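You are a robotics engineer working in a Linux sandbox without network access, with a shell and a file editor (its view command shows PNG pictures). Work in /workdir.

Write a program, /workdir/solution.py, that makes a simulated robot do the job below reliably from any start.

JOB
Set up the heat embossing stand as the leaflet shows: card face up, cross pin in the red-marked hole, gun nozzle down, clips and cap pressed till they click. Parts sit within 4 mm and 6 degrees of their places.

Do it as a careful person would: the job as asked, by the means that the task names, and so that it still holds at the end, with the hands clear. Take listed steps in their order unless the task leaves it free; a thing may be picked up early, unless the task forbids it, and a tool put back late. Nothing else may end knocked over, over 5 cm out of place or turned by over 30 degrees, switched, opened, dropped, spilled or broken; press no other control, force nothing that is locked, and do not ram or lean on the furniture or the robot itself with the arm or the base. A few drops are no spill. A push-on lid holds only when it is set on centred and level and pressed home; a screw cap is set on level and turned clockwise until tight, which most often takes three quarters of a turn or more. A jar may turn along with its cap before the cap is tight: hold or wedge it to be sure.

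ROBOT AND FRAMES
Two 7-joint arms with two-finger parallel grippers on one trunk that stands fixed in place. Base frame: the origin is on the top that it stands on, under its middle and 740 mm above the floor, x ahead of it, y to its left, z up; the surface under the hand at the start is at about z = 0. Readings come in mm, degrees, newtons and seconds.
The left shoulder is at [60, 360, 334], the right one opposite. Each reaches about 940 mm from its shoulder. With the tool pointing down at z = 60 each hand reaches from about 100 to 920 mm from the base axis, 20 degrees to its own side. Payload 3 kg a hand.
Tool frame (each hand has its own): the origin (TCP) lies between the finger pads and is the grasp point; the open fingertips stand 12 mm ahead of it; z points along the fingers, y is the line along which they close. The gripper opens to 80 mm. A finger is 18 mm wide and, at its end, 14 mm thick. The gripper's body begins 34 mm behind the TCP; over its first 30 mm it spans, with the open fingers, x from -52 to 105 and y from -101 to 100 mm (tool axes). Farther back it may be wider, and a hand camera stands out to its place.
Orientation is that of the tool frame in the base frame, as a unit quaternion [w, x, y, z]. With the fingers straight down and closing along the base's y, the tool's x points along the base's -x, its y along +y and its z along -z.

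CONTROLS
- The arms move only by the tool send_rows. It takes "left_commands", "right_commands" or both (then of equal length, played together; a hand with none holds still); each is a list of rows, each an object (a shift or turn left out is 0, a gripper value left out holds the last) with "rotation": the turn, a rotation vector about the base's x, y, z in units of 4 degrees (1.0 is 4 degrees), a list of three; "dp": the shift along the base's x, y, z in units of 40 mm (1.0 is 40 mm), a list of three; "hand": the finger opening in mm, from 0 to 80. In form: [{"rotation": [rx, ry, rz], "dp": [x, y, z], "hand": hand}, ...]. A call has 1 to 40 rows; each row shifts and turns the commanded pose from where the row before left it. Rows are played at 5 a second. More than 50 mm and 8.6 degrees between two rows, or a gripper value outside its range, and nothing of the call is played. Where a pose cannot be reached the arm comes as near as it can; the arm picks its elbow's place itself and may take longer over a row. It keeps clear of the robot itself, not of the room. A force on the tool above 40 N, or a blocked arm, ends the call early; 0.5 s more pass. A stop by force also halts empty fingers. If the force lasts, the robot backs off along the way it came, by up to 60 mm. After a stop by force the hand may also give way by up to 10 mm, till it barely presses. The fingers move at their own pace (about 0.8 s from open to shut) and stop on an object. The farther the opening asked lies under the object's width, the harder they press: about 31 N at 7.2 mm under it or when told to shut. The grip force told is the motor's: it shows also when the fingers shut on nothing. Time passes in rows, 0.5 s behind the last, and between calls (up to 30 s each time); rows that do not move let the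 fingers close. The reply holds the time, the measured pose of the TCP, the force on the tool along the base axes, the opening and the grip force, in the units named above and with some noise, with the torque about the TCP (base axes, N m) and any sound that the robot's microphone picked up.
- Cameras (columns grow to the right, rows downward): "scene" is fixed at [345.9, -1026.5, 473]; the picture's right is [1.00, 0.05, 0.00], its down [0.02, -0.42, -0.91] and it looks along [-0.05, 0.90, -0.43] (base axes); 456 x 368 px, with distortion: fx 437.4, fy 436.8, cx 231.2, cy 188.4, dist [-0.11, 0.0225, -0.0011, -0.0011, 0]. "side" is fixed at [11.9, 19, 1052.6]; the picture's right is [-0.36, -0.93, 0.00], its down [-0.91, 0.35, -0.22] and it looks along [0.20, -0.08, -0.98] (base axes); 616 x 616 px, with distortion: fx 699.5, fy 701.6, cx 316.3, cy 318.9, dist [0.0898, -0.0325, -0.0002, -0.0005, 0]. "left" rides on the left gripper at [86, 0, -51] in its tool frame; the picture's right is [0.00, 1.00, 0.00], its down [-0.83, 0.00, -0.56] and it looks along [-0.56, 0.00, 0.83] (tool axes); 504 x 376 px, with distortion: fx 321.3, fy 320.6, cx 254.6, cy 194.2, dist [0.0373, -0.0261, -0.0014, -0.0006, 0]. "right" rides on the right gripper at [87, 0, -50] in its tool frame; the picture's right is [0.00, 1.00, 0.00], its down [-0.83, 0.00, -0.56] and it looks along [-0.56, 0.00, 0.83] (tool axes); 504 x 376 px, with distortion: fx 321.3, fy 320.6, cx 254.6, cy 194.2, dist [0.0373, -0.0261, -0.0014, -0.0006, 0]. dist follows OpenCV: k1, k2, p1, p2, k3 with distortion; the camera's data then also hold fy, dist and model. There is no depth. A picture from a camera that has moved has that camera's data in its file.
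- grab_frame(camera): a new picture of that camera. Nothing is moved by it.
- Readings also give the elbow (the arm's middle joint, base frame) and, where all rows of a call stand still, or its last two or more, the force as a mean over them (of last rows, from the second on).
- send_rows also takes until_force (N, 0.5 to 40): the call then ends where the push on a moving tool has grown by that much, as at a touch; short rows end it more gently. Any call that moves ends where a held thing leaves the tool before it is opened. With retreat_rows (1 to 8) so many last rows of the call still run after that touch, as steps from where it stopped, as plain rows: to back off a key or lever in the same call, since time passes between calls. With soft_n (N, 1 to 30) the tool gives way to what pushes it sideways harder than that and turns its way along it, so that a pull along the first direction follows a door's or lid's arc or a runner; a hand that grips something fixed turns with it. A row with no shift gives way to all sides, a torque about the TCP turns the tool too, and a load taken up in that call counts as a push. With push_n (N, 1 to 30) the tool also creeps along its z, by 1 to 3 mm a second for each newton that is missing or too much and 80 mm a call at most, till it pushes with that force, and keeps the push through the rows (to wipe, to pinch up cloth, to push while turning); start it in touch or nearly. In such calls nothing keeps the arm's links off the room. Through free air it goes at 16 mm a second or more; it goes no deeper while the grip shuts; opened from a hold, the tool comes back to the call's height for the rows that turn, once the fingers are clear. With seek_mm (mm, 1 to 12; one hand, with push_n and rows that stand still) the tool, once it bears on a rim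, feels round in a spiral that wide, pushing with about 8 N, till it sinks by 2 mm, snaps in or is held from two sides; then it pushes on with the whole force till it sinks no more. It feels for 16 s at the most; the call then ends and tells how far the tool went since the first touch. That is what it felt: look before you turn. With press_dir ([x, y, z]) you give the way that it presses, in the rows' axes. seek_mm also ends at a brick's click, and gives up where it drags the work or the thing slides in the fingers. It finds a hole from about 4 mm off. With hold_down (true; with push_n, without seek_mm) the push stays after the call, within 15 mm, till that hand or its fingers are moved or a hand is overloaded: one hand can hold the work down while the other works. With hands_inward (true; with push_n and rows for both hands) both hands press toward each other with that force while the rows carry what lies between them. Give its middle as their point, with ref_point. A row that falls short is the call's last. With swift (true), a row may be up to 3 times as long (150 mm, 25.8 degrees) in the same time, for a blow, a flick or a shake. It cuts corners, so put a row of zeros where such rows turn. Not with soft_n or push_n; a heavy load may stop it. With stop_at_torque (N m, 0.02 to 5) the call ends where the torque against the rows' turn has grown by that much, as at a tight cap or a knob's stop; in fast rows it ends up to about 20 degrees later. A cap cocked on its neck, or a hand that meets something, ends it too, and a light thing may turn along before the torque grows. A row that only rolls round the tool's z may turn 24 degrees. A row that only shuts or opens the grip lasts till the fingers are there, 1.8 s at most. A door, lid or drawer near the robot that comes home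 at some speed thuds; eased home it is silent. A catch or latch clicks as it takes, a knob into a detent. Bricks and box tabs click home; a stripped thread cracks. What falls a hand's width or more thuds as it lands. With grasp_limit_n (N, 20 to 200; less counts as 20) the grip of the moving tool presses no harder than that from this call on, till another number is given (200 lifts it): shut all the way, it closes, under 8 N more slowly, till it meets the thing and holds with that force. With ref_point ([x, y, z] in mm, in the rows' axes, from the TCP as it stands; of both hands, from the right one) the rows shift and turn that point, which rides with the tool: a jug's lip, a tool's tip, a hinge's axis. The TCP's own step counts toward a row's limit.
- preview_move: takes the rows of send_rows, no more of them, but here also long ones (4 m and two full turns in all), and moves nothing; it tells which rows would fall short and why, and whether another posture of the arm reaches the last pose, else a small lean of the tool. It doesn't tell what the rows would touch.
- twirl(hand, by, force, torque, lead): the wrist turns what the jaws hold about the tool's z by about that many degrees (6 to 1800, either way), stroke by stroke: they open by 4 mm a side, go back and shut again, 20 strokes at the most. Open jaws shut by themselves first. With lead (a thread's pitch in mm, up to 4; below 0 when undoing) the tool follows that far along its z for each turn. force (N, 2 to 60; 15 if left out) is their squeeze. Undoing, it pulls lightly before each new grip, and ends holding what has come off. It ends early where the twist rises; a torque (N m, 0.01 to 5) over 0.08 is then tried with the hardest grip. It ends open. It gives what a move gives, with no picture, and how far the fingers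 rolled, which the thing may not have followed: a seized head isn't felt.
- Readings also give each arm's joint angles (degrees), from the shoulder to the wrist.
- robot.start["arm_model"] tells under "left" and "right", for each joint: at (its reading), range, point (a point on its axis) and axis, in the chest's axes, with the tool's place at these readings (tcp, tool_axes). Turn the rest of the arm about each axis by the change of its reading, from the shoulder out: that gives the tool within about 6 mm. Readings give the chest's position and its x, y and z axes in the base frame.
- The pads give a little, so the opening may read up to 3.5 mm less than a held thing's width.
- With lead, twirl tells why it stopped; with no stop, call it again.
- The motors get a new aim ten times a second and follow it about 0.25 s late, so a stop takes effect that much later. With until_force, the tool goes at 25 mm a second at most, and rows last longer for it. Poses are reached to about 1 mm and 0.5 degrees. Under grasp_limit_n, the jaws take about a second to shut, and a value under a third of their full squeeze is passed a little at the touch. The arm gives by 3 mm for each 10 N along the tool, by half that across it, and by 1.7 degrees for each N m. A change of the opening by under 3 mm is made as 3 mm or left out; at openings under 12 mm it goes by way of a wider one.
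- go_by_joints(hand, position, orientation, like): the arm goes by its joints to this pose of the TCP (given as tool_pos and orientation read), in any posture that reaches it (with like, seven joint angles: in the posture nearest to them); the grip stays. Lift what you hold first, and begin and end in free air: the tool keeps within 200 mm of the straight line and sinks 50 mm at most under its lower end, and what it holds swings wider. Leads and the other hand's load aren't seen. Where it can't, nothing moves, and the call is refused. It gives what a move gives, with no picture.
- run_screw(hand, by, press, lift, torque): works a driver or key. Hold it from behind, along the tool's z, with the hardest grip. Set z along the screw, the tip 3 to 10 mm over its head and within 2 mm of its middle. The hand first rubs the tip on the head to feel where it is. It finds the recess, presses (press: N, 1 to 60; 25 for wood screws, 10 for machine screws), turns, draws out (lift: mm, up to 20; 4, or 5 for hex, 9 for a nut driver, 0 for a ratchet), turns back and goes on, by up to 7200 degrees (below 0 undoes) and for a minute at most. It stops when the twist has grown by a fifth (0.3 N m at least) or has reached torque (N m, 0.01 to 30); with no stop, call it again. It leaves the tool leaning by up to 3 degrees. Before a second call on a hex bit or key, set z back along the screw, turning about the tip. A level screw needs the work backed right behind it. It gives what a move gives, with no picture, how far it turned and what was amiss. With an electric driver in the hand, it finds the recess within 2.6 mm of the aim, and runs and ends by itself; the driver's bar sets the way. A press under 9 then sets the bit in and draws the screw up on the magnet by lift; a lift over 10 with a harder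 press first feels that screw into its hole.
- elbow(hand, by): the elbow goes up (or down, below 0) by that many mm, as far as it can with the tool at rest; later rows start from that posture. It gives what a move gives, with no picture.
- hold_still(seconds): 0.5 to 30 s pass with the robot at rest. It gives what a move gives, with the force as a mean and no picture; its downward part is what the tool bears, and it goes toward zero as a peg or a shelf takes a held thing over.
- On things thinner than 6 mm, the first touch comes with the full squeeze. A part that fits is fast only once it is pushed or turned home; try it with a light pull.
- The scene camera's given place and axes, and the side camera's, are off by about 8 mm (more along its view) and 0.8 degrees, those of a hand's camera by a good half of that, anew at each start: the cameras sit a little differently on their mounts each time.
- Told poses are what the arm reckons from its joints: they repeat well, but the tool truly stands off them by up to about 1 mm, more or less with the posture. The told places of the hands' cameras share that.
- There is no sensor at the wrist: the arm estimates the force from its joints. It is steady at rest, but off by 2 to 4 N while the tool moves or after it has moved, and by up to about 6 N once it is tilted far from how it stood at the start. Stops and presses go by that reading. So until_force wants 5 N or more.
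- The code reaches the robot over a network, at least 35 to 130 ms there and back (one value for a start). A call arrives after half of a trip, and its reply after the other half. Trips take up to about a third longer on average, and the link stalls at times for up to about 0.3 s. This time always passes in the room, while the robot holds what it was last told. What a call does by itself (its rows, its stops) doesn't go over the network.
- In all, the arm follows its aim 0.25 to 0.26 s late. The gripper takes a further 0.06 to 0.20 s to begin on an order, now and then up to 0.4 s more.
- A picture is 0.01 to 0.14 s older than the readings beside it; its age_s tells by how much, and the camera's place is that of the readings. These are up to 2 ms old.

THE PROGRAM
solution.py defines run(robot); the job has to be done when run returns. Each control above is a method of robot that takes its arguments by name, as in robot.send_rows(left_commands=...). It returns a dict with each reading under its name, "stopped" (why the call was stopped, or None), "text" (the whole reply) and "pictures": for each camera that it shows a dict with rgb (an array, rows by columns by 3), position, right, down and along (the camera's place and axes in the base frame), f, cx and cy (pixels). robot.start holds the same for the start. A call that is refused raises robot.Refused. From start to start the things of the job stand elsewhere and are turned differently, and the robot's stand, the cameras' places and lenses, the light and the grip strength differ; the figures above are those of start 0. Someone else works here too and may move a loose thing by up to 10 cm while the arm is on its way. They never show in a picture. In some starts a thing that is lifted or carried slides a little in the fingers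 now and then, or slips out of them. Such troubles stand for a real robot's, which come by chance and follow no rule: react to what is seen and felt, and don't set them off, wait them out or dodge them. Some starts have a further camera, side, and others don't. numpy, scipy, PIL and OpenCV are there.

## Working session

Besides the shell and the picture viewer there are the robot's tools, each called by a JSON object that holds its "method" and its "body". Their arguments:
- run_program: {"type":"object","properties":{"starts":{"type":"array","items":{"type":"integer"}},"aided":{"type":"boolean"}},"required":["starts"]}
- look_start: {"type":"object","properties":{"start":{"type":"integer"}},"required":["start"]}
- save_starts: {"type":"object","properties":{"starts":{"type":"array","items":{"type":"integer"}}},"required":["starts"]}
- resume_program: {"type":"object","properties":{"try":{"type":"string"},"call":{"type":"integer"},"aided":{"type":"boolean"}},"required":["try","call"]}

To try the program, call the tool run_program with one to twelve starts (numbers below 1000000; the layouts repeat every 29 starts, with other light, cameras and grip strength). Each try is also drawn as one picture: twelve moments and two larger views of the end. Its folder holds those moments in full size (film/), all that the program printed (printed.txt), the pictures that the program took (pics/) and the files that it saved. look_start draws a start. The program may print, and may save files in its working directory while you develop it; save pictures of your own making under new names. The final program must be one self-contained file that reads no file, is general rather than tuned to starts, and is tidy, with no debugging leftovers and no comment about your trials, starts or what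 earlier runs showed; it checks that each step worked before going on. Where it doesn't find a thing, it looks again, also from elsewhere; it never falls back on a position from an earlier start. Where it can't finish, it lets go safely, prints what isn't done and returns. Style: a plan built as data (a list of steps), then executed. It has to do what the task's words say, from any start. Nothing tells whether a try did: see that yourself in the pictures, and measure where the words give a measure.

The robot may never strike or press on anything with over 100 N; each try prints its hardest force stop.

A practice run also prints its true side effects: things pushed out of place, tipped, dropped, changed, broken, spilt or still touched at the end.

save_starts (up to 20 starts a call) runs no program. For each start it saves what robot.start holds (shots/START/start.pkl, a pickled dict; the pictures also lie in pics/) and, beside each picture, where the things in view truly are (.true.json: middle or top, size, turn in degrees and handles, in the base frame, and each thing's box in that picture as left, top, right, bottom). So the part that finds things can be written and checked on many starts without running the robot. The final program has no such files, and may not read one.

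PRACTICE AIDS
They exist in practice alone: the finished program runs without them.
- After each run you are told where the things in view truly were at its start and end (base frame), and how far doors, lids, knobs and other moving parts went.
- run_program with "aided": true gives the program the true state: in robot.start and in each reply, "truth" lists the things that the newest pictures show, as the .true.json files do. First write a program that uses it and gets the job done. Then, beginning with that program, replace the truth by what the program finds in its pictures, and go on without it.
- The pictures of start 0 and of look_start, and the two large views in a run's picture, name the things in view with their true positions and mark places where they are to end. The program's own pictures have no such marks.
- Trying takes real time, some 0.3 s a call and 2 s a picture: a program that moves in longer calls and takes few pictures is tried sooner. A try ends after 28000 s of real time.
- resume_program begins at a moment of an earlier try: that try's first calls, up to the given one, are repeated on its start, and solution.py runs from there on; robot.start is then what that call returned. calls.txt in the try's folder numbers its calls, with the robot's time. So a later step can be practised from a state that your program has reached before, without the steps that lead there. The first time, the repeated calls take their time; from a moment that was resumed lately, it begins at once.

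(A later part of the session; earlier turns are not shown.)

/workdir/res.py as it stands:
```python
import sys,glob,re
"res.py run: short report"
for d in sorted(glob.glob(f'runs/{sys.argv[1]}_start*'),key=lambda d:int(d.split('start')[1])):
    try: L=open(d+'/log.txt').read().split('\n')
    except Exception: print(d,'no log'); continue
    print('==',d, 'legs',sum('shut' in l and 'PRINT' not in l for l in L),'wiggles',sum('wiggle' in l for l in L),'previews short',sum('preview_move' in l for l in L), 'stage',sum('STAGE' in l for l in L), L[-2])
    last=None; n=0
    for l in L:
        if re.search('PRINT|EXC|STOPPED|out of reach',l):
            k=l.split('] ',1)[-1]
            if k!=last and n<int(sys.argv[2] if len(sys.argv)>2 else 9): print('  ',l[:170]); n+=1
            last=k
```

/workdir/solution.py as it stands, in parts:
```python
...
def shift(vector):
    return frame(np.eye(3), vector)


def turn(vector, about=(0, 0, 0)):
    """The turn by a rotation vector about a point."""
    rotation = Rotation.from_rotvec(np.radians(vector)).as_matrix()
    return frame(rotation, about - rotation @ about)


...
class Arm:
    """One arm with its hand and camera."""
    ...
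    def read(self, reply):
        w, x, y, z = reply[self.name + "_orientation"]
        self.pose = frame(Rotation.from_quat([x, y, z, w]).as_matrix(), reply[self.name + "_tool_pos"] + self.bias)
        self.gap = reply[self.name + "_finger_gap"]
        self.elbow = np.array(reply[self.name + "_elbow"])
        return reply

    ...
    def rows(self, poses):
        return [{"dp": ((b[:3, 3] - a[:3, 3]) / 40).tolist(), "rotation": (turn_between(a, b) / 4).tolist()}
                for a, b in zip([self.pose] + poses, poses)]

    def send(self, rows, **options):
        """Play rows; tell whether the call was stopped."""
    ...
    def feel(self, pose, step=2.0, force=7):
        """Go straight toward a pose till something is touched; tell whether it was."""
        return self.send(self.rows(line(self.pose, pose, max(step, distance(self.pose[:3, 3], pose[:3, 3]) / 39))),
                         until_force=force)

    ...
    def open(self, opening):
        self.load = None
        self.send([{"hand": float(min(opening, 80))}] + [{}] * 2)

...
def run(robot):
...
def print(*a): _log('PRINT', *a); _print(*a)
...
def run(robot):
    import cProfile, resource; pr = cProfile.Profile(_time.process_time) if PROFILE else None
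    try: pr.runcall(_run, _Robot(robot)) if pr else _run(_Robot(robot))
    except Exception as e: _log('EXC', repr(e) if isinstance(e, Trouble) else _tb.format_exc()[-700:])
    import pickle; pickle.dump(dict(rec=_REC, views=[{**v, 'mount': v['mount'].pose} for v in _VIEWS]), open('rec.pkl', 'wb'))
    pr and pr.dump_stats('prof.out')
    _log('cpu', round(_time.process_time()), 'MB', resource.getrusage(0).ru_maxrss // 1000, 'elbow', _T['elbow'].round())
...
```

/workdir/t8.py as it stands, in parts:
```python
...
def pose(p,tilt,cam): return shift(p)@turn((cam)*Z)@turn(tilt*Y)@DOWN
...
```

```bash
cd /workdir && python3 res.py 030 4; tail -32 runs/030_start17/log.txt | cut -c1-220; head -30 /tmp/mon.txt | tail -8; grep Mem /tmp/mon.txt | awk '{print $3}' | sort -n | tail -1
```

```text
== runs/030_start12 legs 0 wiggles 0 previews short 0 stage 0 [56 89] cpu 70 MB 224 elbow [416. 360. -588.]
   [54 54] PRINT Trying again, as no grip on the tile leaves the hand enough room.
   [54 54] PRINT Stopping, as the tile could not be brought to its place.
   [54 54] PRINT Not done: lay the tile in its seat; lay the card face up on the tile; press the first clip on its stud; press the second clip on its stud; stand the gold po
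== runs/030_start13 legs 13 wiggles 3 previews short 0 stage 2 [423 552] cpu 121 MB 239 elbow [397. 449. -372.]
   [122 169] elbow right hand out of reach, approached as far as the arm can = row 1
   [421 546] PRINT The stand is set up.
== runs/030_start14 legs 15 wiggles 3 previews short 0 stage 2 [511 697] cpu 132 MB 255 elbow [426. 423. -361.]
   [109 158] PRINT Trying again, as the card is not where it was.
   [158 230] elbow right hand out of reach, approached as far as the arm can = row 1
   [212 301] STOPPED stopped in row 2 (right hand): the force on the tool passed its limit at 40 N (the readings are from after the stop); the commanded pose is now the meas
   [282 386] elbow left hand out of reach, approached as far as the arm can = row 1
== runs/030_start15 legs 20 wiggles 2 previews short 120 stage 2 [753 788] cpu 174 MB 241 elbow [403. 509. -396.]
   [3 4] elbow right hand out of reach, approached as far as the arm can = row 1
   [401 511] PRINT Trying again, as the gun is not where it was.
   [416 532] elbow right hand out of reach, approached as far as the arm can = row 1
   [503 609] PRINT Trying again, as the left hand has no free path.
== runs/030_start16 legs 15 wiggles 4 previews short 11 stage 2 [511 702] cpu 131 MB 240 elbow [428. 391. -412.]
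   [109 158] elbow right hand out of reach, approached as far as the arm can = row 1
   [195 260] elbow left hand out of reach, approached as far as the arm can = row 1
   [223 295] STOPPED stopped in row 7 (left hand): the held thing left the tool; the commanded pose is now the measured one
   [225 298] PRINT Trying again, as the copper pot has left the fingers.
== runs/030_start17 legs 14 wiggles 2 previews short 0 stage 4 [458 602] cpu 119 MB 238 elbow [384. 428. -458.]
   [144 194] elbow right hand out of reach, approached as far as the arm can = row 1
   [310 403] elbow left hand out of reach, approached as far as the arm can = row 1
   [456 597] PRINT The stand is set up.
[380 499] short -0.6
[384 503] track base e[-0.5 0.2 -0.9] lean 0.0/0 yaw 0.2/-90 0.68 | column e[-0.4 0.6 -0.6] lean 0.0/0 yaw 0.3/-90 0.61 |
[384 503] refine holder e[-1.3 0.2 -2.8] lean 0.0/2 yaw -0.5/-90 0.69 1
[384 503] confirm holder e[-0.3 0.4 -0.2] lean 1.4/2 yaw -0.1/-90 0.75
[384 503] leg cap right [298. 63. 23.] tilt 0 cam -70 -> [478. -14. 187.] tilt 0 cam -100 1.0s
[390 510] refine cap e[-0.4 -0.4 -0. ] lean 0.0/0 0.42 13
[390 510] leg cap right [299. 63. 23.] tilt 0 cam -70 -> [478. -14. 187.] tilt 0 cam -100 1.0s
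[396 518] shut 26.6 [53. 27. 6. 138. -12. 16. -41.] [409. 1. 16. -50.]
[400 522] load cap e[-1.1 -1. -0.8] lean 0.2/1 0.77
[400 522] track base e[-0.3 0.4 -1.1] lean 0.0/0 yaw 0.1/-90 0.63 | holder e[-0.9 0.1 -0.7] lean 1.6/2 yaw 0.0/-90 0.84 | column e[-1. 0.4 -0.8] lean 0.0/0 yaw 0.0/-90 0.69 |
[404 527] settle [-0.2 -0.1 0.4] [35. 9. 4. 128. -1. 43. -39.] [460. 0. 43. -40.]
[405 530] feel touch [0.6 0.1 3.3] F [0.3, -2.1, 1.5] gap 26.6
[405 530] short 1.3
[409 533] send_rows heard = snap -0.3 15.0
[414 538] track base e[-0.4 0.5 -1. ] lean 0.0/0 yaw 0.1/-90 0.54 | holder e[-1. -0.1 -0.6] lean 1.6/2 yaw 0.3/-90 0.78 | column e[-0.8 0.7 -0.7] lean 0.0/0 yaw 0.1/-90 0.63 |
[414 538] refine cap e[-1.1 0.3 -1.4] lean 0.0/0 0.80 1
[414 538] confirm cap e[-1.2 -0.3 -0.8] lean 0.4/0 0.79
[414 538] leg gun right [496. -319. 35.] tilt 11 cam -91 -> [392. -12. 184.] tilt 87 cam -125 1.0s
[420 545] refine gun e[-0.6 1.1 -0. ] lean 90.0/90 0.58 13
[420 545] leg gun right [496. -319. 35.] tilt 11 cam -91 -> [392. -12. 184.] tilt 87 cam -125 1.0s
[426 553] shut 46.0 [11. 22. -6. 141. 17. 28. -100.] [394. 7. 28. -91.]
[430 559] load gun e[-0.3 0.2 -0.3] lean 4.8/5 0.61
[430 559] track base e[-0.4 0.5 -1. ] lean 0.0/0 yaw 0.1/-90 0.00 | holder e[-1. -0.1 -0.5] lean 1.6/2 yaw 0.3/-90 0.00 | column e[-0.8 0.7 -0.6] lean 0.0/0 yaw 0.1/-90 0.00 |
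[435 564] settle [-0.3 -0.1 -0.3] [49. 39. 23. 101. -58. 129. -20.] [584. 47. 122. -15.]
[436 570] short 1.3
[440 575] track base e[-0.7 1.1 -0.8] lean 0.0/0 yaw 0.0/-90 0.58 | holder e[-2. 0.2 58.6] lean 1.6/1 yaw 0.1/-90 0.18 | column e[-0.9 0.9 -0.5] lean 0.0/0 yaw -0.0/-90 0.46 |
[440 575] refine gun e[-4.6 2. 47.6] lean 6.3/3 0.40 1
[440 575] confirm gun e[-4.6 1.7 46.2] lean 5.4/3 0.37
[440 575] inspect
[456 597] FINAL gun:0.35 holder:0.23 card:0.66 tile:0.69 column:0.48 pin:0.18 first clip:0.84 second clip:0.71 gold pot:0.86 copper pot:0.76 silver pot:0.75 cap:0.73
[456 597] PRINT The stand is set up.
[458 602] cpu 119 MB 238 elbow [384. 428. -458.]
Mem:            3984        1205        2654          13         348        2779
%CPU   RSS NLWP COMMAND
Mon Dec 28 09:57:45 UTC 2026
Mem:            3984        1252        2607          13         348        2732
1325
```

```bash
cd /workdir && grep -n "leg gun" runs/030_start15/log.txt | head -3; awk '/leg gun/{f=1} f' runs/030_start15/log.txt | head -40 | cut -c1-220; python3 -c "
import pstats,glob
p=pstats.Stats(glob.glob('runs/030_start13/**/prof.out',recursive=True)[0]); p.sort_stats('cumtime').print_stats(38)" | cut -c1-150 | sed 's#/[^ ]*/##' | tail -42
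```

```text
164:[375 475] leg gun right [495. -370. 32.] tilt 5 cam -90 -> [394. -65. 184.] tilt 86 cam -130 1.0s
166:[381 482] leg gun right [495. -370. 32.] tilt 5 cam -90 -> [394. -65. 184.] tilt 86 cam -130 1.0s
182:[454 567] leg gun left [234. -392. 35.] tilt 11 cam 134 -> [392. -67. 184.] tilt 89 cam 110 1.0s
[375 475] leg gun right [495. -370. 32.] tilt 5 cam -90 -> [394. -65. 184.] tilt 86 cam -130 1.0s
[381 482] refine gun e[-1. -0.1 -0. ] lean 90.0/90 0.43 13
[381 482] leg gun right [495. -370. 32.] tilt 5 cam -90 -> [394. -65. 184.] tilt 86 cam -130 1.0s
[387 490] shut 45.9 [-11. 21. 9. 147. 10. 12. -103.] [359. 8. 13. -98.]
[390 496] elbow right [264. -204. 536.] -> [203. -172. 559.] [47. 32. 18. 107. -48. 123. -18.] tool moved 0.5
[390 496] elbow right hand out of reach, approached as far as the arm can = row 1
[392 497] load gun e[-0.5 0.2 -0.5] lean 4.8/5 0.53
[392 497] track base e[0.3 0.3 -1.1] lean 0.0/0 yaw 0.1/-90 0.00 | holder e[-0.6 -0.5 -1.1] lean 2.3/3 yaw -0.1/-90 0.00 | column e[-0.1 0.4 -0.8] lean 1.2/1 yaw 0.1/-90 0.00 |
[396 501] settle [0.1 0.1 0.2] [47. 33. 18. 107. -48. 124. -18.] [560. 41. 120. -14.]
[397 507] feel touch [0.5 0.5 1.6] F [3.3, 2.9, 1.4] gap 45.9
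[397 507] short 0.6
[398 509] send_rows heard = thud -1.2 1.7
[401 511] track base e[-0.1 -0. -1.1] lean 0.0/0 yaw -0.0/-90 0.54 | holder e[-0.7 0.2 0.3] lean 1.9/3 yaw -0.4/-90 0.69 | column e[-0.1 -0. -0.8] lean 1.8/2 yaw 0.0/-90 0.54 |
[401 511] PRINT Trying again, as the gun is not where it was.
[416 532] elbow right [-48. -360. 642.] -> [-28. -384. 648.] [29. -30. 16. 134. 11. 78. 40.] tool moved 0.6
[416 532] elbow right hand out of reach, approached as far as the arm can = row 1
[418 533] find gun lost
[454 567] find gun e[-0.3 0.4 -0. ] lean 90.0/90
[454 567] leg gun left [234. -392. 35.] tilt 11 cam 134 -> [392. -67. 184.] tilt 89 cam 110 1.0s
[458 573] preview_move left hand would fall short = row 16, 17, 18, 19, 20, 21, 22 (row 16: the arm would meet the other arm; short by 55.0 mm and 0.0 degrees; another posture of the arm reaches the las
[459 573] preview_move left hand would fall short = row 15 (row 15: the arm would meet the other arm; short by 36.0 mm and 0.0 degrees; another posture of the arm reaches the last pose)
[460 573] preview_move left hand would fall short = row 15 (row 15: the arm would meet the other arm; short by 36.0 mm and 0.0 degrees; another posture of the arm reaches the last pose)
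[461 573] preview_move left hand would fall short = row 15, 16, 17 (row 15: the arm would meet the other arm; short by 36.0 mm and 0.0 degrees; another posture of the arm reaches the last pose)
[462 573] preview_move left hand would fall short = row 15 (row 15: the arm would meet the other arm; short by 36.0 mm and 0.0 degrees; another posture of the arm reaches the last pose)
[463 573] preview_move left hand would fall short = row 15 (row 15: the arm would meet the other arm; short by 36.0 mm and 0.0 degrees; another posture of the arm reaches the last pose)
[463 573] leg gun left [234. -392. 35.] tilt 11 cam 134 -> [394. -62. 184.] tilt 84 cam -140 0.9s
[465 573] preview_move left hand would fall short = row 15 (row 15: the arm would meet the other arm; short by 36.0 mm and 0.0 degrees; another posture of the arm reaches the last pose)
[466 573] preview_move left hand would fall short = row 15 (row 15: the arm would meet the other arm; short by 36.0 mm and 0.0 degrees; another posture of the arm reaches the last pose)
[467 573] preview_move left hand would fall short = row 15 (row 15: the arm would meet the other arm; short by 36.0 mm and 0.0 degrees; another posture of the arm reaches the last pose)
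[468 573] preview_move left hand would fall short = row 16 (row 16: the arm would meet the other arm; short by 37.0 mm and 5.0 degrees; another posture of the arm reaches the last pose)
[473 584] refine gun e[-0.4 0.5 -0. ] lean 90.0/90 0.57 9
[473 584] leg gun left [234. -392. 35.] tilt 11 cam 134 -> [394. -62. 184.] tilt 84 cam -140 1.0s
[475 584] preview_move left hand would fall short = row 8 (row 8: the arm would meet the other arm; short by 34.0 mm and 0.0 degrees; another posture of the arm reaches the last pose)
[476 584] preview_move left hand would fall short = row 8 (row 8: the arm would meet the other arm; short by 34.0 mm and 0.0 degrees; another posture of the arm reaches the last pose)
[477 584] preview_move left hand would fall short = row 8 (row 8: the arm would meet the other arm; short by 34.0 mm and 0.0 degrees; another posture of the arm reaches the last pose)
[478 584] preview_move left hand would fall short = row 5 (row 5: the arm would meet the other arm; short by 37.0 mm and 5.0 degrees; another posture of the arm reaches the last pose)
[484 594] shut 45.9 [66. 60. 14. 74. -9. 38. 32.] [659. 7. 38. 26.]
[485 594] preview_move left hand would fall short = row 5 (row 5: the arm would meet the other arm; short by 37.0 mm and 0.0 degrees; another posture of the arm reaches the last pose)
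[486 594] preview_move left hand would fall short = row 5 (row 5: the arm would meet the other arm; short by 37.0 mm and 0.0 degrees; another posture of the arm reaches the last pose)
[487 594] preview_move left hand would fall short = row 5 (row 5: the arm would meet the other arm; short by 37.0 mm and 0.0 degrees; another posture of the arm reaches the last pose)

   ncalls  tottime  percall  cumtime  percall filename:lineno(function)
        1    0.000    0.000  121.004  121.004 solution.py:1743(run)
  325/228    0.004    0.000   87.515    0.384 solution.py:1795(g)
        1    0.000    0.000   72.702   72.702 solution.py:1428(survey)
       13    0.002    0.000   65.218    5.017 solution.py:800(search)
      106    0.007    0.000   62.295    0.588 solution.py:770(measure)
      342    0.009    0.000   62.077    0.182 solution.py:778(rated)
      624    0.362    0.001   57.343    0.092 solution.py:580(fit)
       12    0.000    0.000   54.801    4.567 solution.py:1083(find_at_start)
    11637    0.435    0.000   51.421    0.004 solution.py:534(edges)
       11    0.000    0.000   49.479    4.498 solution.py:1098(find)
        1    0.000    0.000   48.124   48.124 solution.py:1731(execute)
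       12    0.000    0.000   45.289    3.774 solution.py:1709(perform)
       13    0.000    0.000   45.006    3.462 solution.py:1611(move)
    13943    1.482    0.000   38.106    0.003 solution.py:494(sees)
       13    0.002    0.000   32.927    2.533 solution.py:1501(approach)
   334712    8.306    0.000   30.825    0.000 solution.py:177(hides)
    58372    0.191    0.000   30.208    0.001 solution.py:267(hides)
    58372    0.719    0.000   28.264    0.000 solution.py:243(hides)
  2356144   22.863    0.000   22.863    0.000 {method 'reduce' of 'numpy.ufunc' objects}
    11637    0.336    0.000   21.742    0.002 solution.py:239(contour)
    40580    3.453    0.000   21.393    0.001 solution.py:132(contour)
   390020    6.571    0.000   21.123    0.000 solution.py:168(crossing)
     2235    0.596    0.000   19.461    0.009 solution.py:1234(room)
       26    0.002    0.000   19.156    0.737 solution.py:1301(best_leg)
       84    0.067    0.001   19.008    0.226 solution.py:1258(stances)
      336    0.169    0.001   18.263    0.054 solution.py:1246(crowding)
       19    0.138    0.007   17.169    0.904 solution.py:749(likely_places)
      601    0.144    0.000   16.416    0.027 solution.py:611(agreement)
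       58    0.001    0.000   15.075    0.260 solution.py:1303(leaving)
        1    0.000    0.000   13.620   13.620 solution.py:1068(find_stand)
    10738    0.035    0.000   12.299    0.001 solution.py:271(gap)
    10769    0.078    0.000   11.751    0.001 solution.py:246(gap)
    34480    2.992    0.000   11.430    0.000 solution.py:193(gap)
   129310    2.424    0.000   10.710    0.000 _co
       26    0.001    0.000   10.040    0.386 solution.py:1108(refine)
   248728    0.276    0.000    9.165    0.000 {method 'max' of 'numpy.ndarray' objects}
   248728    0.206    0.000    8.889    0.000 _co
   446250    2.087    0.000    8.775    0.000 _co
```

```bash
cd /workdir && ls runs/030_start15/ runs/030_start15/film | head -40; sed -n '392,402p' runs/030_start15/calls.txt | cut -c1-260; sed -n '434,441p' runs/030_start17/calls.txt | cut -c1-260; for s in 13 14 16; do echo == $s; awk '/leg gun/{f=1} f' runs/030_start$s/log.txt | cut -c1-200 | head -18; done
```

```text
runs/030_start15/:
calls.txt
film
film.png
log.txt
pics
printed.txt
prof.out
rec.pkl
solution.py

runs/030_start15/film:
00_0s.png
01_24s.png
02_86s.png
03_114s.png
04_143s.png
05_180s.png
06_255s.png
07_320s.png
08_400s.png
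09_495s.png
10_682s.png
11_788s.png
392 496.9 s grab_frame
393 498.2 s send_rows
394 499.1 s send_rows
395 500.1 s send_rows
396 501.0 s send_rows
397 507.2 s send_rows
398 508.6 s send_rows
399 510.1 s send_rows
400 511.1 s send_rows
401 511.1 s grab_frame
402 512.1 s preview_move
434 563.1 s send_rows
435 564.1 s send_rows
436 570.1 s send_rows
437 572.4 s send_rows
438 574.0 s send_rows
439 575.0 s send_rows
440 575.0 s grab_frame
441 576.0 s preview_move
== 13
[380 488] leg gun right [496. -270. 35.] tilt 11 cam -91 -> [392. 37. 183.] tilt 88 cam -115 1.1s
[386 494] refine gun e[0.3 -0.2 -0. ] lean 90.0/90 0.61 13
[386 494] leg gun right [496. -270. 35.] tilt 11 cam -91 -> [392. 37. 183.] tilt 88 cam -115 1.1s
[393 504] shut 45.9 [29. 23. -16. 139. 28. 30. -102.] [398. 8. 28. -86.]
[397 510] load gun e[0.8 -0.8 -1.6] lean 4.5/5 0.60
[397 510] track base e[-0. 0.4 -1.3] lean 0.0/0 yaw 0.2/-90 0.24 | holder e[-0.5 0.4 -1.1] lean 3.4/3 yaw -0.1/-90 0.11 | column e[0.1 0.5 -1. ] lean 1.8/2 yaw 0.4/-90 0.00 |
[400 513] settle [-0.5 0.1 -0.1] [63. 33. 12. 108. -66. 114. -29.] [560. 60. 111. -23.]
[401 519] short -0.4
[405 524] track base e[0.3 0.3 -1.2] lean 0.0/0 yaw 0.3/-90 0.66 | holder e[-0.8 0.1 -0.1] lean 2.3/4 yaw -0.1/-90 0.68 | column e[-0.1 0.2 -0.9] lean 1.8/2 yaw 0.4/-90 0.55 |
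[405 524] refine gun e[-0. 0.2 -1.8] lean 2.9/4 0.83 1
[405 524] confirm gun e[-0. 0.2 -1.8] lean 3.0/4 0.82
[405 524] inspect
[421 546] FINAL gun:0.65 holder:0.77 card:0.80 tile:0.82 column:0.67 pin:0.83 first clip:0.82 second clip:0.87 gold pot:0.84 copper pot:0.81 silver pot:0.82 cap:0.87
[421 546] PRINT The stand is set up.
[423 552] cpu 121 MB 239 elbow [397. 449. -372.]
== 14
[447 602] leg gun right [495. -422. 35.] tilt 10 cam -90 -> [395. -113. 184.] tilt 79 cam -124 0.9s
[455 612] refine gun e[-0.4 -1.1 -0. ] lean 90.0/90 0.57 13
[455 612] leg gun right [496. -422. 35.] tilt 10 cam -90 -> [395. -113. 184.] tilt 79 cam -124 0.9s
[462 622] shut 45.8 [-10. 21. 3. 144. 30. 18. -126.] [369. 14. 17. -111.]
[465 628] elbow right [261. -233. 558.] -> [210. -196. 573.] [44. 28. 10. 108. -33. 120. -14.] tool moved 0.5
[465 628] elbow right hand out of reach, approached as far as the arm can = row 1
[467 629] load gun e[0.4 0.7 -0.5] lean 5.0/5 0.29
[467 629] track base e[0.9 -1.2 -0.7] lean 0.1/0 yaw -0.0/-90 0.00 | holder e[0.1 -1.4 -0.5] lean 2.2/3 yaw -0.2/-90 0.00 | column e[0.5 -1.1 -0.5] lean 1.2/1 yaw 0.0/-90 0.00 |
[472 634] settle [0.2 0.1 0.3] [44. 29. 10. 107. -34. 121. -13.] [557. 30. 120. -10.]
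[473 640] feel touch [0.2 1.1 2. ] F [-2.7, 4.2, 1.2] gap 45.8
[473 640] short 1.0
[477 644] track base e[0.9 -0.5 -1. ] lean 0.1/0 yaw 0.1/-90 0.34 | holder e[0.5 0.4 0.6] lean 1.8/4 yaw 0.2/-90 0.28 | column e[1.4 -0.4 -0.7] lean 1.2/2 yaw 0.1/-90 0.05 |
[477 644] PRINT Trying again, as the gun is not where it was.
[493 666] find gun e[0.6 -0.9 -0.6] lean 3.8/4
[493 666] inspect
[509 692] FINAL gun:0.62 holder:0.78 card:0.64 tile:0.76 column:0.53 pin:0.84 first clip:0.81 second clip:0.82 gold pot:0.81 copper pot:0.85 silver pot:0.82 cap:0.85
[509 692] PRINT The stand is set up.
[511 697] cpu 132 MB 255 elbow [426. 423. -361.]
== 16
[464 630] leg gun right [497. -370. 35.] tilt 11 cam -91 -> [395. -61. 184.] tilt 86 cam -130 1.0s
[467 637] elbow left [-2. 428. 647.] -> [-1. 394. 653.] [11. -26. -15. 122. -7. 82. -2.] tool moved 0.2
[467 637] elbow left hand out of reach, approached as far as the arm can = row 1
[473 642] refine gun e[0.4 0.1 -0. ] lean 90.0/90 0.56 13
[473 642] leg gun right [497. -370. 35.] tilt 11 cam -91 -> [395. -61. 184.] tilt 86 cam -130 0.9s
[479 651] shut 45.6 [-6. 22. 4. 141. 7. 28. -98.] [396. 6. 29. -96.]
[482 657] elbow right [243. -191. 545.] -> [191. -164. 560.] [52. 32. 12. 107. -47. 121. -20.] tool moved 0.2
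[482 657] elbow right hand out of reach, approached as far as the arm can = row 1
[484 658] load gun e[-0.5 0.6 -0.8] lean 4.5/5 0.50
[484 658] track base e[0.8 0.9 -1.2] lean 0.1/0 yaw -0.1/-90 0.00 | holder e[1.2 0.9 -0.7] lean 2.1/3 yaw -0.2/-90 0.00 | column e[1.6 0.9 -0.9] lean 1.2/1 yaw -0.2/-90 0.00 |
[488 663] settle [-0. 0.6 0.2] [52. 32. 12. 106. -47. 122. -20.] [565. 41. 120. -14.]
[489 669] feel touch [-0.7 0.3 1.8] F [-0.2, -3.8, -0.2] gap 45.6
[489 669] short 0.9
[493 674] track base e[0.1 0.6 -1.2] lean 0.1/0 yaw -0.4/-90 0.46 | holder e[-0.3 0.1 -0.5] lean 2.8/4 yaw 0.1/-90 0.68 | column e[-0.3 0.4 -1. ] lean 2.4/2 yaw -0.5/-90 0.45 |
[493 674] refine gun e[0.1 0.8 -2.1] lean 3.3/4 0.80 1
[493 674] confirm gun e[0. 1.1 -1.2] lean 3.2/4 0.76
[493 674] inspect
[509 696] FINAL gun:0.72 holder:0.70 card:0.70 tile:0.80 column:0.51 pin:0.76 first clip:0.81 second clip:0.82 gold pot:0.81 copper pot:0.83 silver pot:0.83 cap:0.62
```

View /workdir/runs/030_start17/film.png

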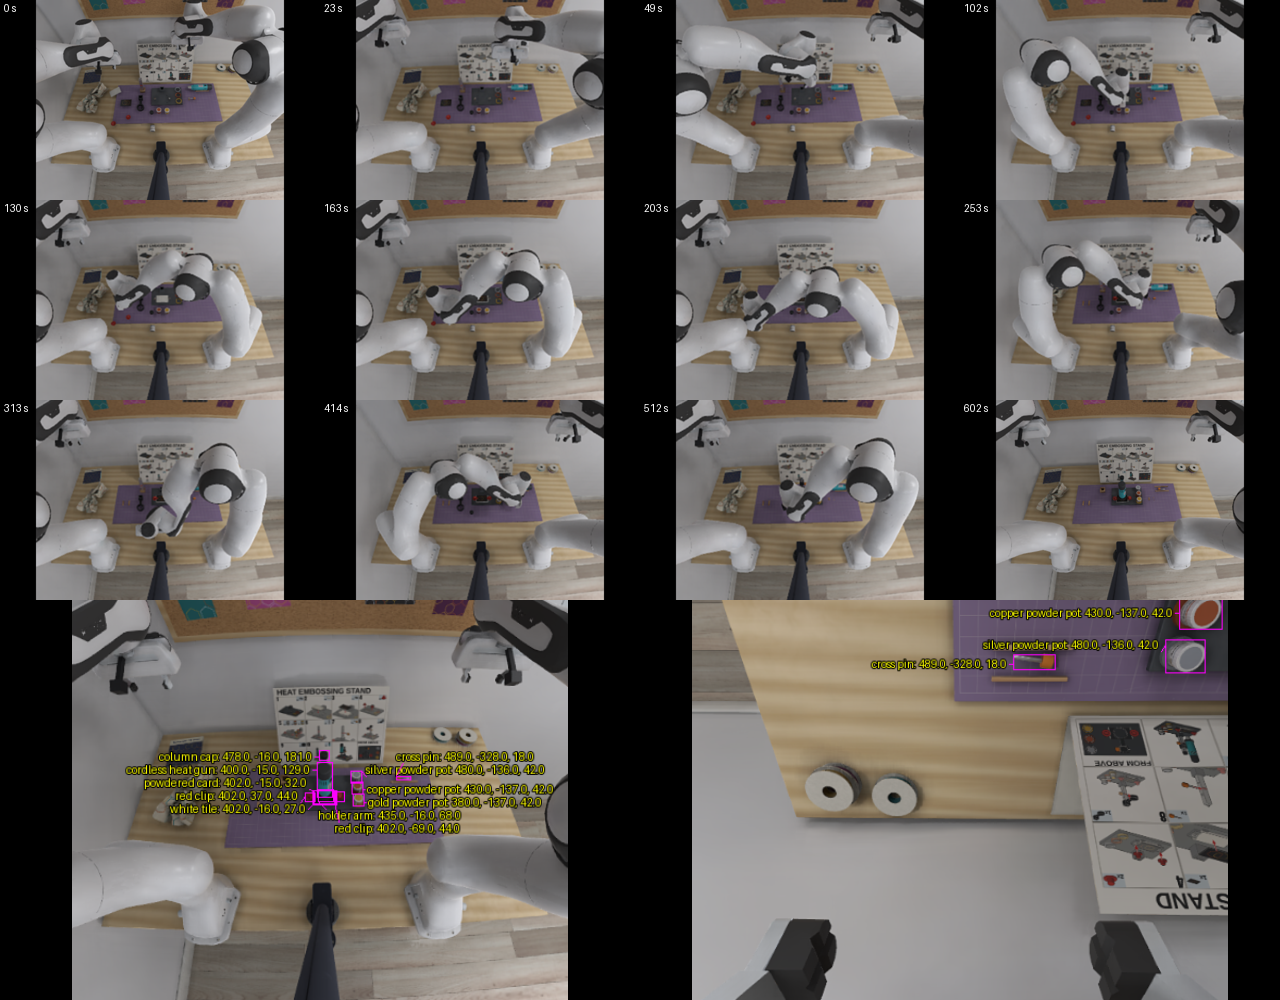

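```bash
cd /workdir && ls -d runs/02[3-9]*; awk '/^ONLY/{f=1} f' runs/029*/solution.py | cut -c1-220; cat runs/029*/log.txt | cut -c1-200 | tail -30; cat runs/028*/log.txt | cut -c1-200 | tail -20
```

```text
runs/023_start2
runs/024_start2
runs/025_start2
runs/026_start2
runs/027_start2
runs/028_start4
runs/029_start4cat: 'runs/029*/log.txt': No such file or directory
cat: 'runs/028*/log.txt': No such file or directory
```

```bash
cd /workdir && cat runs/029*/solution.py | cut -c1-200 | tail -50; for r in 025 026 027 028 029; do echo == $r; cat runs/$r*/printed.txt | cut -c1-210 | head -24; done
```

```text
                perform(scene, step)
        inspect(scene)
        if all(step.part.place for step in plan):
            return
    raise Trouble("parts keep leaving their places")


def run(robot):
    scene, plan = Scene(robot), []
    try:
        plan = make_plan(scene, survey(scene))
        execute(scene, plan)
        print("The stand is set up.")
    except Trouble as trouble:
        print(f"Stopping, as {trouble}.")
        print("Not done:", "; ".join(step.text for step in plan if not step.part.place) or "everything")
    for arm in scene.arms:
        try:
            park(scene, arm)
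        except Trouble as trouble:
            print(f"Not parked, as {trouble}.")


def run(robot):
    scene = Scene(robot)
    arm, right = scene.arms
    right.follow(line(right.pose, right.parking))
    def swivel(r):
        e = np.array(r['left_elbow']); return f"e{e.round()} j{np.round(r['left_joint angles'])}"
    def goto(pose, tag, chunk=40):
        path = next(routes(scene, arm, arm.pose, pose, 80))
        rows = arm.rows(path); ys = []
        for k in range(0, len(rows), chunk):
            r = arm.read(robot.send_rows(left_commands=rows[k:k + chunk])); ys.append(round(r['left_elbow'][1]))
            if r['stopped']: print('STOP', r['stopped'][:80]); break
        print(tag, swivel(r), ys if chunk < 40 else '')
    def up():
        r = arm.read(robot.elbow(hand='left', by=300)); print('   up', swivel(r))
    def tool(p, tilt, cam): return shift(p) @ turn((cam + 180) * Z) @ turn(tilt * Y) @ DOWN
    for chunk in (40, 3):
        goto(tool([230, -240, 150], 12, 50), 'pick')
        goto(tool([481, -200, 200], 12, 130), 'far')
        goto(arm.parking, 'park', chunk)
    for k in range(3):
        for heading, tilt in ((-90, 5), (180, 5), (0, 5)):
            goto(arm.aimed(np.array([400, -66, 10]), heading, tilt, 340), f'lr {heading}')
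        for x, y, tilt in OVERVIEW['left'][::3]:
            goto(arm.aimed([x, y, 400], 0, tilt, 0), f'ov {x} {y}')
        goto(arm.parking, 'park')
    up()
== 025
g-71/-128 g-71/-2 g-71/-2 g-71/-1 g-71/-1 g-71/-1 g-72/-1 g-72/-1 g-72/-1 g-72/-1 g-72/-1 g-72/-1 g-72/-1 g-72/-1 g-72/-1 g-72/-1 g-72/-1 g-72/-1 g-72/-1 g-72/-1 g-72/-1 g-72/-1 g-72/-1 g-72/-1 g-72/-1 d-72/-1 
== 026
(0,0):-71/t4/0 (0,2):-71/t2/157 (1.5,2):-71/t2/-25 (-1.5,2):-71/t2/9 (0,3):-102/t23/0 
== 027
(0,0):-71/t4/0 (0.8,0):-71/t4/1 (-0.8,0):-71/t4/0 (1.6,0):-71/t4/0 (-1.6,0):-71/t4/0 (0,-0.7):-71/t5/0 (0.8,-0.7):-71/t4/0 (-0.8,-0.7):-71/t4/1 (1.6,-0.7):-71/t4/0 (-1.6,-0.7):-71/t4/0 (0,-1.4):-71/t5/0 (0.8,-1
== 028
ov 400 290 e[ 78. 354. 660.] j[  6. -11.   3. 130.   3.  81.   7.] 
ov 400 60 e[144. 311. 646.] j[ 17.   3.  16. 114.  10.  80.  30.] 
ov 240 100 e[ 27. 347. 659.] j[ 20. -19.  17. 140.  24.  88.  27.] 
ov 260 300 e[-23. 371. 650.] j[  8. -29.   1. 149.   6.  94.   8.] 
far e[245. 131. 476.] j[  46.   50.   19.   59.  -15.   73. -167.] 
park e[  3. 370. 655.] j[  0. -25.  -7. 122.  -3.  82.  -5.] [186, 231, 270, 307, 337, 362, 374, 376, 373, 370]
ov 400 290 e[ 78. 355. 660.] j[  6. -11.   2. 130.   3.  81.   7.] 
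ov 400 60 e[146. 310. 645.] j[ 18.   3.  15. 114.  10.  80.  30.] 
ov 240 100 e[ 23. 349. 658.] j[ 21. -20.  16. 141.  24.  87.  27.] 
ov 260 300 e[-20. 372. 650.] j[  9. -29.   0. 149.   6.  94.   8.] 
far e[243. 134. 483.] j[  46.   49.   19.   62.  -15.   71. -167.] 
park e[  2. 371. 655.] j[  1. -25.  -7. 122.  -3.  82.  -5.] [187, 231, 272, 308, 338, 364, 376, 379, 375, 371]
ov 400 290 e[ 80. 356. 660.] j[  7. -11.   1. 130.   3.  81.   7.] 
ov 400 60 e[144. 310. 646.] j[ 18.   3.  14. 114.  10.  80.  30.] 
ov 240 100 e[ 29. 349. 659.] j[ 21. -19.  15. 140.  23.  88.  27.] 
ov 260 300 e[-24. 374. 649.] j[  9. -30.  -0. 150.   5.  94.   8.] 
   up e[-24. 374. 649.] j[  9. -30.   0. 149.   5.  94.   8.] 1.0  ['left hand out of reach, approached as far as the arm can']
far e[244. 131. 477.] j[  46.   50.   18.   60.  -14.   73. -167.] 
   up e[243. 131. 478.] j[  46.   50.   18.   60.  -14.   72. -167.] 0.9  ['left hand out of reach, approached as far as the arm can']
park e[  4. 375. 655.] j[  2. -24.  -9. 122.  -3.  83.  -5.] [185, 229, 270, 306, 337, 364, 379, 381, 378, 375]
   up e[  4. 375. 655.] j[  2. -24.  -9. 122.  -3.  83.  -5.] 0.9  ['left hand out of reach, approached as far as the arm can']
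== 029
pick e[184. 156. 557.] j[ 48.  34.  32. 103. -32.  60. -34.] 
far e[253. 161. 508.] j[ 41.  44.  18.  73. -12.  77.   9.] 
park e[  1. 378. 655.] j[  4. -25. -10. 122.  -4.  82.  -4.] 
pick e[171. 154. 561.] j[ 52.  32.  27. 103. -28.  58. -36.] 
far e[245. 155. 508.] j[44. 43. 13. 72. -8. 77.  7.] 
park e[ -0. 394. 653.] j[ 11. -26. -16. 122.  -6.  83.  -2.] [210, 280, 336, 375, 391, 394]
lr -90 e[104. 313. 654.] j[ 42.  -3.   4. 135.  -4.  52. -41.] 
lr 180 e[170. 259. 625.] j[  38.   13.    8.  116.   -7.   48. -130.] 
lr 0 e[ 98. 296. 652.] j[ 48.  -2.  10. 133.   6.  51.  54.] 
ov 400 290 e[ 83. 381. 659.] j[ 31. -12. -21. 130.  -1.  81.  11.] 
ov 260 300 e[-10. 434. 645.] j[ 31. -31. -20. 149.  -1.  94.  17.] 
park e[  2. 436. 646.] j[ 28. -28. -29. 122. -13.  84.   4.] 
lr -90 e[108. 315. 654.] j[ 59.  -3. -13. 135.  -5.  52. -40.] 
lr 180 e[154. 246. 625.] j[  57.   12.  -12.  116.   -1.   48. -134.] 
lr 0 e[101. 297. 652.] j[ 66.  -1.  -8. 133.   5.  51.  54.] 
ov 400 290 e[ 88. 408. 656.] j[ 50. -15. -40. 130.  -5.  81.  15.] 
ov 260 300 e[  4. 487. 630.] j[ 47. -36. -34. 149.  -7.  94.  25.] 
park e[  9. 485. 631.] j[ 45. -34. -40. 121. -21.  87.  12.] 
lr -90 e[114. 324. 654.] j[ 83.  -4. -37. 135.  -7.  52. -39.] 
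lr 180 e[137. 227. 622.] j[  77.   15.  -32.  116.    6.   48. -138.] 
lr 0 e[104. 301. 652.] j[ 91.  -2. -33. 133.   4.  51.  55.] 
ov 400 290 e[100. 454. 644.] j[ 70. -22. -57. 130. -12.  82.  22.] 
ov 260 300 e[ 22. 537. 606.] j[ 59. -43. -45. 149. -12.  96.  33.] 
park e[ 24. 537. 606.] j[ 59. -42. -47. 120. -29.  92.  19.] 
```

```bash
cd /workdir && for r in 023 024 025 026 027; do echo "=== $r"; python3 - <<EOF
s=open('runs/${r}_start2/solution.py').read()
print(s[s.rindex('def run(robot)'):][:2300] if '$r' in ('025','027') else '')
print(open('runs/${r}_start2/printed.txt').read()[:1500])
EOF
done
```

```text
=== 023

start 823.5 None None [394.9, -61.3, 237.4] [0.412, 0.575, -0.495, 0.505] [0.0, -2.0, -6.7] [-0.32, -0.03, 0.14] 45.9 [-83.2, -35.6, 140.3, 110.0, -30.9, 104.1, -38.3] [83.8, -120.1, 554.0]
[('e column', [476.0, -65.0, 102.0], 2), ('ross pin', [476.0, -70.0, 110.0], 90), ('lder arm', [432.0, -64.0, 126.0], 3), ('heat gun', [396.0, -66.0, 227.0], 2), ('lumn cap', [474.0, -65.0, 181.0], 2)]
feel 830.0 stopped in row 28 (right hand): the force on the tool changed by as much as was asked; the commanded pose now lies on the row's line, as far along as the tool got None [397.1, -61.1, 185.5] [0.411, 0.575, -0.495, 0.505] [-0.5, -0.3, -3.2] [-0.24, 0.07, 0.26] 45.9 [-82.2, -43.4, 138.8, 109.2, -25.9, 98.7, -38.2] [78.1, -92.9, 521.1]
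[('e column', [476.0, -65.0, 102.0], 2), ('ross pin', [476.0, -71.0, 110.0], 90), ('lder arm', [432.0, -65.0, 126.0], 3), ('heat gun', [398.0, -65.0, 176.0], 2), ('lumn cap', [474.0, -66.0, 181.0], 2)]
wait 831.1 None None [397.1, -61.2, 185.5] [0.412, 0.575, -0.496, 0.504] [-0.4, -0.3, -3.1] [-0.22, 0.07, 0.24] 45.9 [-82.2, -43.4, 138.8, 109.2, -25.9, 98.7, -38.2] [78.1, -92.9, 521.1]
open 832.5 None None [396.9, -61.5, 185.9] [0.413, 0.578, -0.495, 0.501] [0.0, -1.4, -3.0] [-0.29, 0.09, 0.28] 54.9 [-82.2, -43.2, 138.8, 109.4, -25.9, 98.6, -38.6] [77.8, -93.0, 521.8]
[('e column', [479.0, -65.0, 102.0], 0), ('ross pin', [527.0, -181.0, 18.0], 87), ('lder arm', [436.0, -65.0, 68.0], 2), ('heat gun', [400.0, -60.0, 129.0], 6), ('lumn cap', [479.0, -65.0,
=== 024

feel 829.6 None None [397.0, -61.3, 185.3] [0.411, 0.575, -0.496, 0.505] [-1.5, -1.0, -1.1] [-0.33, 0.03, 0.28] 45.9
[('e column', [476.0, -65.0, 102.0], 2, -90.0), ('ross pin', [476.0, -71.0, 110.0], 90, 178.0), ('lder arm', [432.0, -65.0, 126.0], 4, -90.0), ('heat gun', [398.0, -65.0, 175.0], 2, -72.0), ('lumn cap', [473.0, -66.0, 181.0], 2, -120.0)]
[('e column', [476.0, -65.0, 102.0], 2, -90.0), ('ross pin', [476.0, -71.0, 110.0], 90, 180.0), ('lder arm', [432.0, -65.0, 126.0], 4, -90.0), ('heat gun', [398.0, -65.0, 175.0], 2, -72.0), ('lumn cap', [474.0, -66.0, 181.0], 2, -120.0)]
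[('e column', [476.0, -65.0, 102.0], 2, -90.0), ('ross pin', [476.0, -71.0, 110.0], 90, -180.0), ('lder arm', [432.0, -65.0, 126.0], 4, -90.0), ('heat gun', [398.0, -65.0, 175.0], 2, -72.0), ('lumn cap', [474.0, -65.0, 181.0], 2, -120.0)]
[('e column', [476.0, -65.0, 102.0], 2, -90.0), ('ross pin', [476.0, -71.0, 110.0], 90, -179.0), ('lder arm', [432.0, -65.0, 126.0], 4, -90.0), ('heat gun', [398.0, -65.0, 175.0], 2, -72.0), ('lumn cap', [474.0, -65.0, 181.0], 2, -120.0)]
open 838.4 None None [396.5, -61.0, 185.1] [0.412, 0.574, -0.496, 0.504] [-1.4, -1.1, -2.8] [-0.37, 0.09, 0.22] 46.2
[('e column', [476.0, -65.0, 102.0], 2, -90.0), ('ross pin', [476.0, -70.0, 110.0], 90, -177.0), ('lder arm', [432.0, -65.0, 126.0], 3, -90.0), ('heat gun', [398.0, -65.0, 175.0], 3, -56.0), ('lumn cap', [474.0, -65.0, 181.0], 2, -120.0)]
[('e column', [477.0, -65.0, 102.0], 1, -90.0), ('ross pin', [477.0, -70.
=== 025
def run(robot):
    rng = np.random.default_rng(1)
    d = np.array([0.031, 0, -0.9995])
    r = robot.send_rows(right_commands=[dict(dp=(d*54/28/40).tolist())]*28, until_force=7)
    home = np.array(r['right_tool_pos'])
    out = ''
    for mode in ['gentle'] * 25 + ['direct'] * 25:
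        y0 = state(robot)['gun']['yaw']
        if mode == 'gentle':
            robot.send_rows(right_commands=[dict(hand=46.0), {}])
            robot.send_rows(right_commands=[dict(hand=49.0), {}])
        r = robot.send_rows(right_commands=[dict(hand=55.0), {}, {}])
        T = state(robot)
        out += f"{mode[0]}{T['pin']['centre'][1]:.0f}/{(T['gun']['yaw'] - y0 + 180) % 360 - 180:.0f} "
        if T['arm']['centre'][2] < 120: break
        r = robot.send_rows(right_commands=[dict(hand=0.0), {}, {}, {}])
        r = robot.send_rows(right_commands=[dict(dp=((home - 10 * d + [*rng.uniform(-.7, .7, 2), 0] - r['right_tool_pos']) / 40).tolist()), {}])
        r = robot.send_rows(right_commands=[dict(dp=(d*2/40).tolist())]*6, until_force=7)
    print(out)

g-71/-128 g-71/-2 g-71/-2 g-71/-1 g-71/-1 g-71/-1 g-72/-1 g-72/-1 g-72/-1 g-72/-1 g-72/-1 g-72/-1 g-72/-1 g-72/-1 g-72/-1 g-72/-1 g-72/-1 g-72/-1 g-72/-1 g-72/-1 g-72/-1 g-72/-1 g-72/-1 g-72/-1 g-72/-1 d-72/-1 d-72/-1 d-72/-1 d-72/-1 d-72/-1 d-73/-2 d-73/-1 d-73/0 d-73/-1 d-72/-1 d-73/-1 d-73/-1 d-73/-1 d-73/-1 d-73/-1 d-73/-1 d-73/-1 d-73/-1 d-73/-1 d-73/-1 d-73/-1 d-73/-1 d-73/-1 d-73/-1 d-73/-2 

=== 026

(0,0):-71/t4/0 (0,2):-71/t2/157 (1.5,2):-71/t2/-25 (-1.5,2):-71/t2/9 (0,3):-102/t23/0 

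=== 027
def run(robot):
    def state():
        return {t['name'].split()[-1]: t for t in robot.grab_frame(camera='scene')['truth']}
    r = robot.start
    class A(Arm):
        def view(self, reply): pass
    arm = A(robot, 'right')
    d = np.array([0.031, 0, -0.9995])
    home = shift(52 * d) @ arm.pose
    pivot = np.array([400, -65, 124.])
    home = turn(-1.8 * Y, pivot) @ home
    out = ''
    for tx, ty in [(x, y) for y in (0, -0.7, -1.4, 0.7, -2.2, -3, 1.3) for x in (0, 0.8, -0.8, 1.6, -1.6)]:
        goal = turn([tx, ty, 0], pivot) @ home
        arm.settle(shift(-12 * d) @ goal, 0 * Z)
        arm.feel(shift(2 * d) @ goal)
        T0 = state()
        arm.open(55)
        T = state()
        out += f"({tx},{ty}):{T['pin']['centre'][1]:.0f}/t{T0['gun']['tilt']}/{(T['gun']['yaw'] - T0['gun']['yaw'] + 180) % 360 - 180:.0f} "
        if T['arm']['centre'][2] < 120: break
        arm.settle(home, 0 * Z)
        arm.shut()
    print(out)

(0,0):-71/t4/0 (0.8,0):-71/t4/1 (-0.8,0):-71/t4/0 (1.6,0):-71/t4/0 (-1.6,0):-71/t4/0 (0,-0.7):-71/t5/0 (0.8,-0.7):-71/t4/0 (-0.8,-0.7):-71/t4/1 (1.6,-0.7):-71/t4/0 (-1.6,-0.7):-71/t4/0 (0,-1.4):-71/t5/0 (0.8,-1.4):-71/t5/0 (-0.8,-1.4):-71/t5/0 (1.6,-1.4):-71/t4/0 (-1.6,-1.4):-71/t5/0 (0,0.7):-74/t3/6 (0.8,0.7):-162/t3/-149 
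```

```bash
cd /workdir && cat > exp.py <<'EOF'
import sys,glob
"exp.py file: solution.py = sources + experiment"
s=''.join(open(f).read() for f in sorted(glob.glob('/workdir/src/*.py')))+'\n\n'+open(sys.argv[1]).read()
compile(s,'s','exec'); open('/workdir/solution.py','w').write(s)
EOF
cat > x1.py <<'EOF'
class A(Arm):
    def view(self, reply): pass
    def read(self, r): self.r = r; return Arm.read(self, r)
    @property
    def F(self): return np.array(self.r['right_contact_force'])
def run(robot):
    np.set_printoptions(precision=1, suppress=True)
    def state():
        return {t['name'].split()[-1]: t for t in robot.grab_frame(camera='scene')['truth']}
    def show(T): return ' '.join(f"{k}{np.array(T[k]['centre']).astype(int)}t{T[k]['tilt']}" for k in ('gun', 'arm', 'column', 'pin') if k in T)
    arm = A(robot, 'right')
    d = -turn(-5 * Y)[:3, 2]
    start = arm.pose
    print('hover', arm.F, show(state()))
    arm.feel(shift(46 * d) @ start)
    for depth in np.arange(47, 56.1, 1):
        arm.send(arm.rows([shift(depth * d) @ start]) + [{}] * 2)
        print(depth, (arm.pose[:3, 3] - start[:3, 3]) @ d // .1 / 10, arm.F, np.array(arm.r['right_wrist_torque']) * 100, show(state()))
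    T0 = state()
    arm.open(55)
    T = state()
    print('open', arm.F, show(T), T['gun']['yaw'] - T0['gun']['yaw'], arm.r.get('heard'))
EOF
python3 exp.py x1.py
```

```text
(no output)
```

{"method": "resume_program", "body": {"try": "030_start15", "call": 396, "aided": true}}

```text
start 15: the program ran to its end; ended at 521 s after 25 calls; force stops 0; side effects: none; picture: runs/031_start15/film.png
truly, at the start (base frame, mm): gold powder pot middle [140.0, 6.0, 19.0], turned -85.0 degrees; copper powder pot middle [309.0, -203.0, 28.0], turned -73.0 degrees; silver powder pot middle [245.0, -18.0, 28.0], turned 140.0 degrees; white tile middle [380.0, 296.0, 12.0], turned 96.0 degrees; powdered card middle [380.0, 205.0, 20.0], turned -90.0 degrees; square column middle [490.0, 85.0, 88.0], turned -90.0 degrees; cross pin middle [406.0, -288.0, 18.0], turned 152.0 degrees; holder arm middle [372.0, 95.0, 25.0], turned -90.0 degrees; cordless heat gun middle [496.0, -360.0, 32.0], turned -180.0 degrees; red clip middle [170.0, 197.0, 9.0], turned -132.0 degrees; red clip middle [303.0, 259.0, 18.0], turned 52.0 degrees; column cap middle [227.0, 43.0, 17.0], turned -88.0 degrees; heat stand leaflet middle [670.0, -125.0, 133.0], turned -92.0 degrees; stand base middle [430.0, -100.0, 31.0], turned -90.0 degrees; purple project board middle [385.0, -100.0, 16.0], turned -90.0 degrees; napkin middle [431.0, 461.0, 27.0], its own corners [[329.0, 567.0, 45.0], [367.0, 430.0, 0.0], [522.0, 366.0, 8.0], [581.0, 447.0, 15.0]], 23% lying open
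truly, at the end (base frame, mm): gold powder pot middle [381.0, -186.0, 42.0], turned -75.0 degrees; copper powder pot middle [430.0, -185.0, 42.0], turned -92.0 degrees; silver powder pot middle [481.0, -185.0, 42.0], turned 111.0 degrees; white tile middle [402.0, -65.0, 27.0], turned 90.0 degrees; powdered card middle [403.0, -65.0, 33.0], turned -90.0 degrees; square column middle [476.0, -65.0, 102.0], turned -90.0 degrees; cross pin middle [476.0, -71.0, 110.0], turned -2.0 degrees; holder arm middle [432.0, -65.0, 126.0], turned -90.0 degrees; cordless heat gun middle [397.0, -65.0, 175.0], turned -80.0 degrees; red clip middle [402.0, -12.0, 44.0], turned -161.0 degrees; red clip middle [402.0, -118.0, 44.0], turned 22.0 degrees; column cap middle [474.0, -65.0, 181.0], turned -108.0 degrees; stand base middle [430.0, -100.0, 31.0], turned -90.0 degrees; purple project board middle [385.0, -100.0, 16.0], turned -90.0 degrees; heat stand leaflet middle [670.0, -125.0, 133.0], turned -92.0 degrees
hover [ 2.4  2.  -1. ] gun[391 -64 226]t5 arm[433 -64 127]t3 column[477 -65 102]t1 pin[476 -71 110]t90
47.0 46.9 [ 2.5  2.6 -0.3] [-17.  27. -23.] gun[395 -64 179]t5 arm[432 -65 127]t3 column[477 -65 102]t1 pin[476 -71 110]t90
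48.0 48.3 [ 2.2  1.5 -0.1] [-20.  31. -13.] gun[396 -64 178]t5 arm[433 -65 126]t3 column[477 -65 102]t1 pin[476 -71 110]t90
49.0 48.6 [2.2 2.5 0. ] [-12.  32. -10.] gun[395 -64 178]t5 arm[432 -65 126]t3 column[477 -65 102]t1 pin[476 -71 110]t90
50.0 50.1 [ 1.1  3.  -0.1] [-11.  32. -12.] gun[395 -64 176]t5 arm[432 -65 126]t3 column[477 -65 102]t1 pin[476 -71 110]t90
51.0 50.5 [2.1 2.2 0.2] [ -6.  29. -22.] gun[395 -65 176]t5 arm[432 -65 126]t3 column[476 -65 102]t2 pin[476 -71 110]t90
52.0 51.5 [1.4 2.5 3.1] [ 5. 30. -8.] gun[395 -64 175]t5 arm[432 -65 126]t4 column[476 -65 102]t2 pin[476 -71 110]t90
53.0 52.1 [1.4 2.  5.9] [ 13.  33. -16.] gun[395 -64 174]t5 arm[432 -65 125]t4 column[476 -65 102]t2 pin[475 -71 110]t90
54.0 53.0 [0.4 2.2 8.2] [ -5.  48. -24.] gun[395 -64 173]t5 arm[431 -65 125]t5 column[476 -65 102]t2 pin[475 -71 110]t89
55.0 53.8 [-4.1  2.2 14.4] [-12.  62.  -6.] gun[395 -64 173]t5 arm[431 -65 125]t5 column[476 -65 102]t2 pin[475 -71 110]t89
56.0 54.0 [-5.3  2.1 19.5] [ -6.  46. -15.] gun[395 -64 173]t5 arm[431 -65 124]t5 column[476 -65 102]t2 pin[475 -71 109]t90
open [2.4 1.9 1.9] gun[397 -65 175]t4 arm[432 -65 126]t4 column[476 -65 102]t2 pin[476 -71 110]t90 0.0 None
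```

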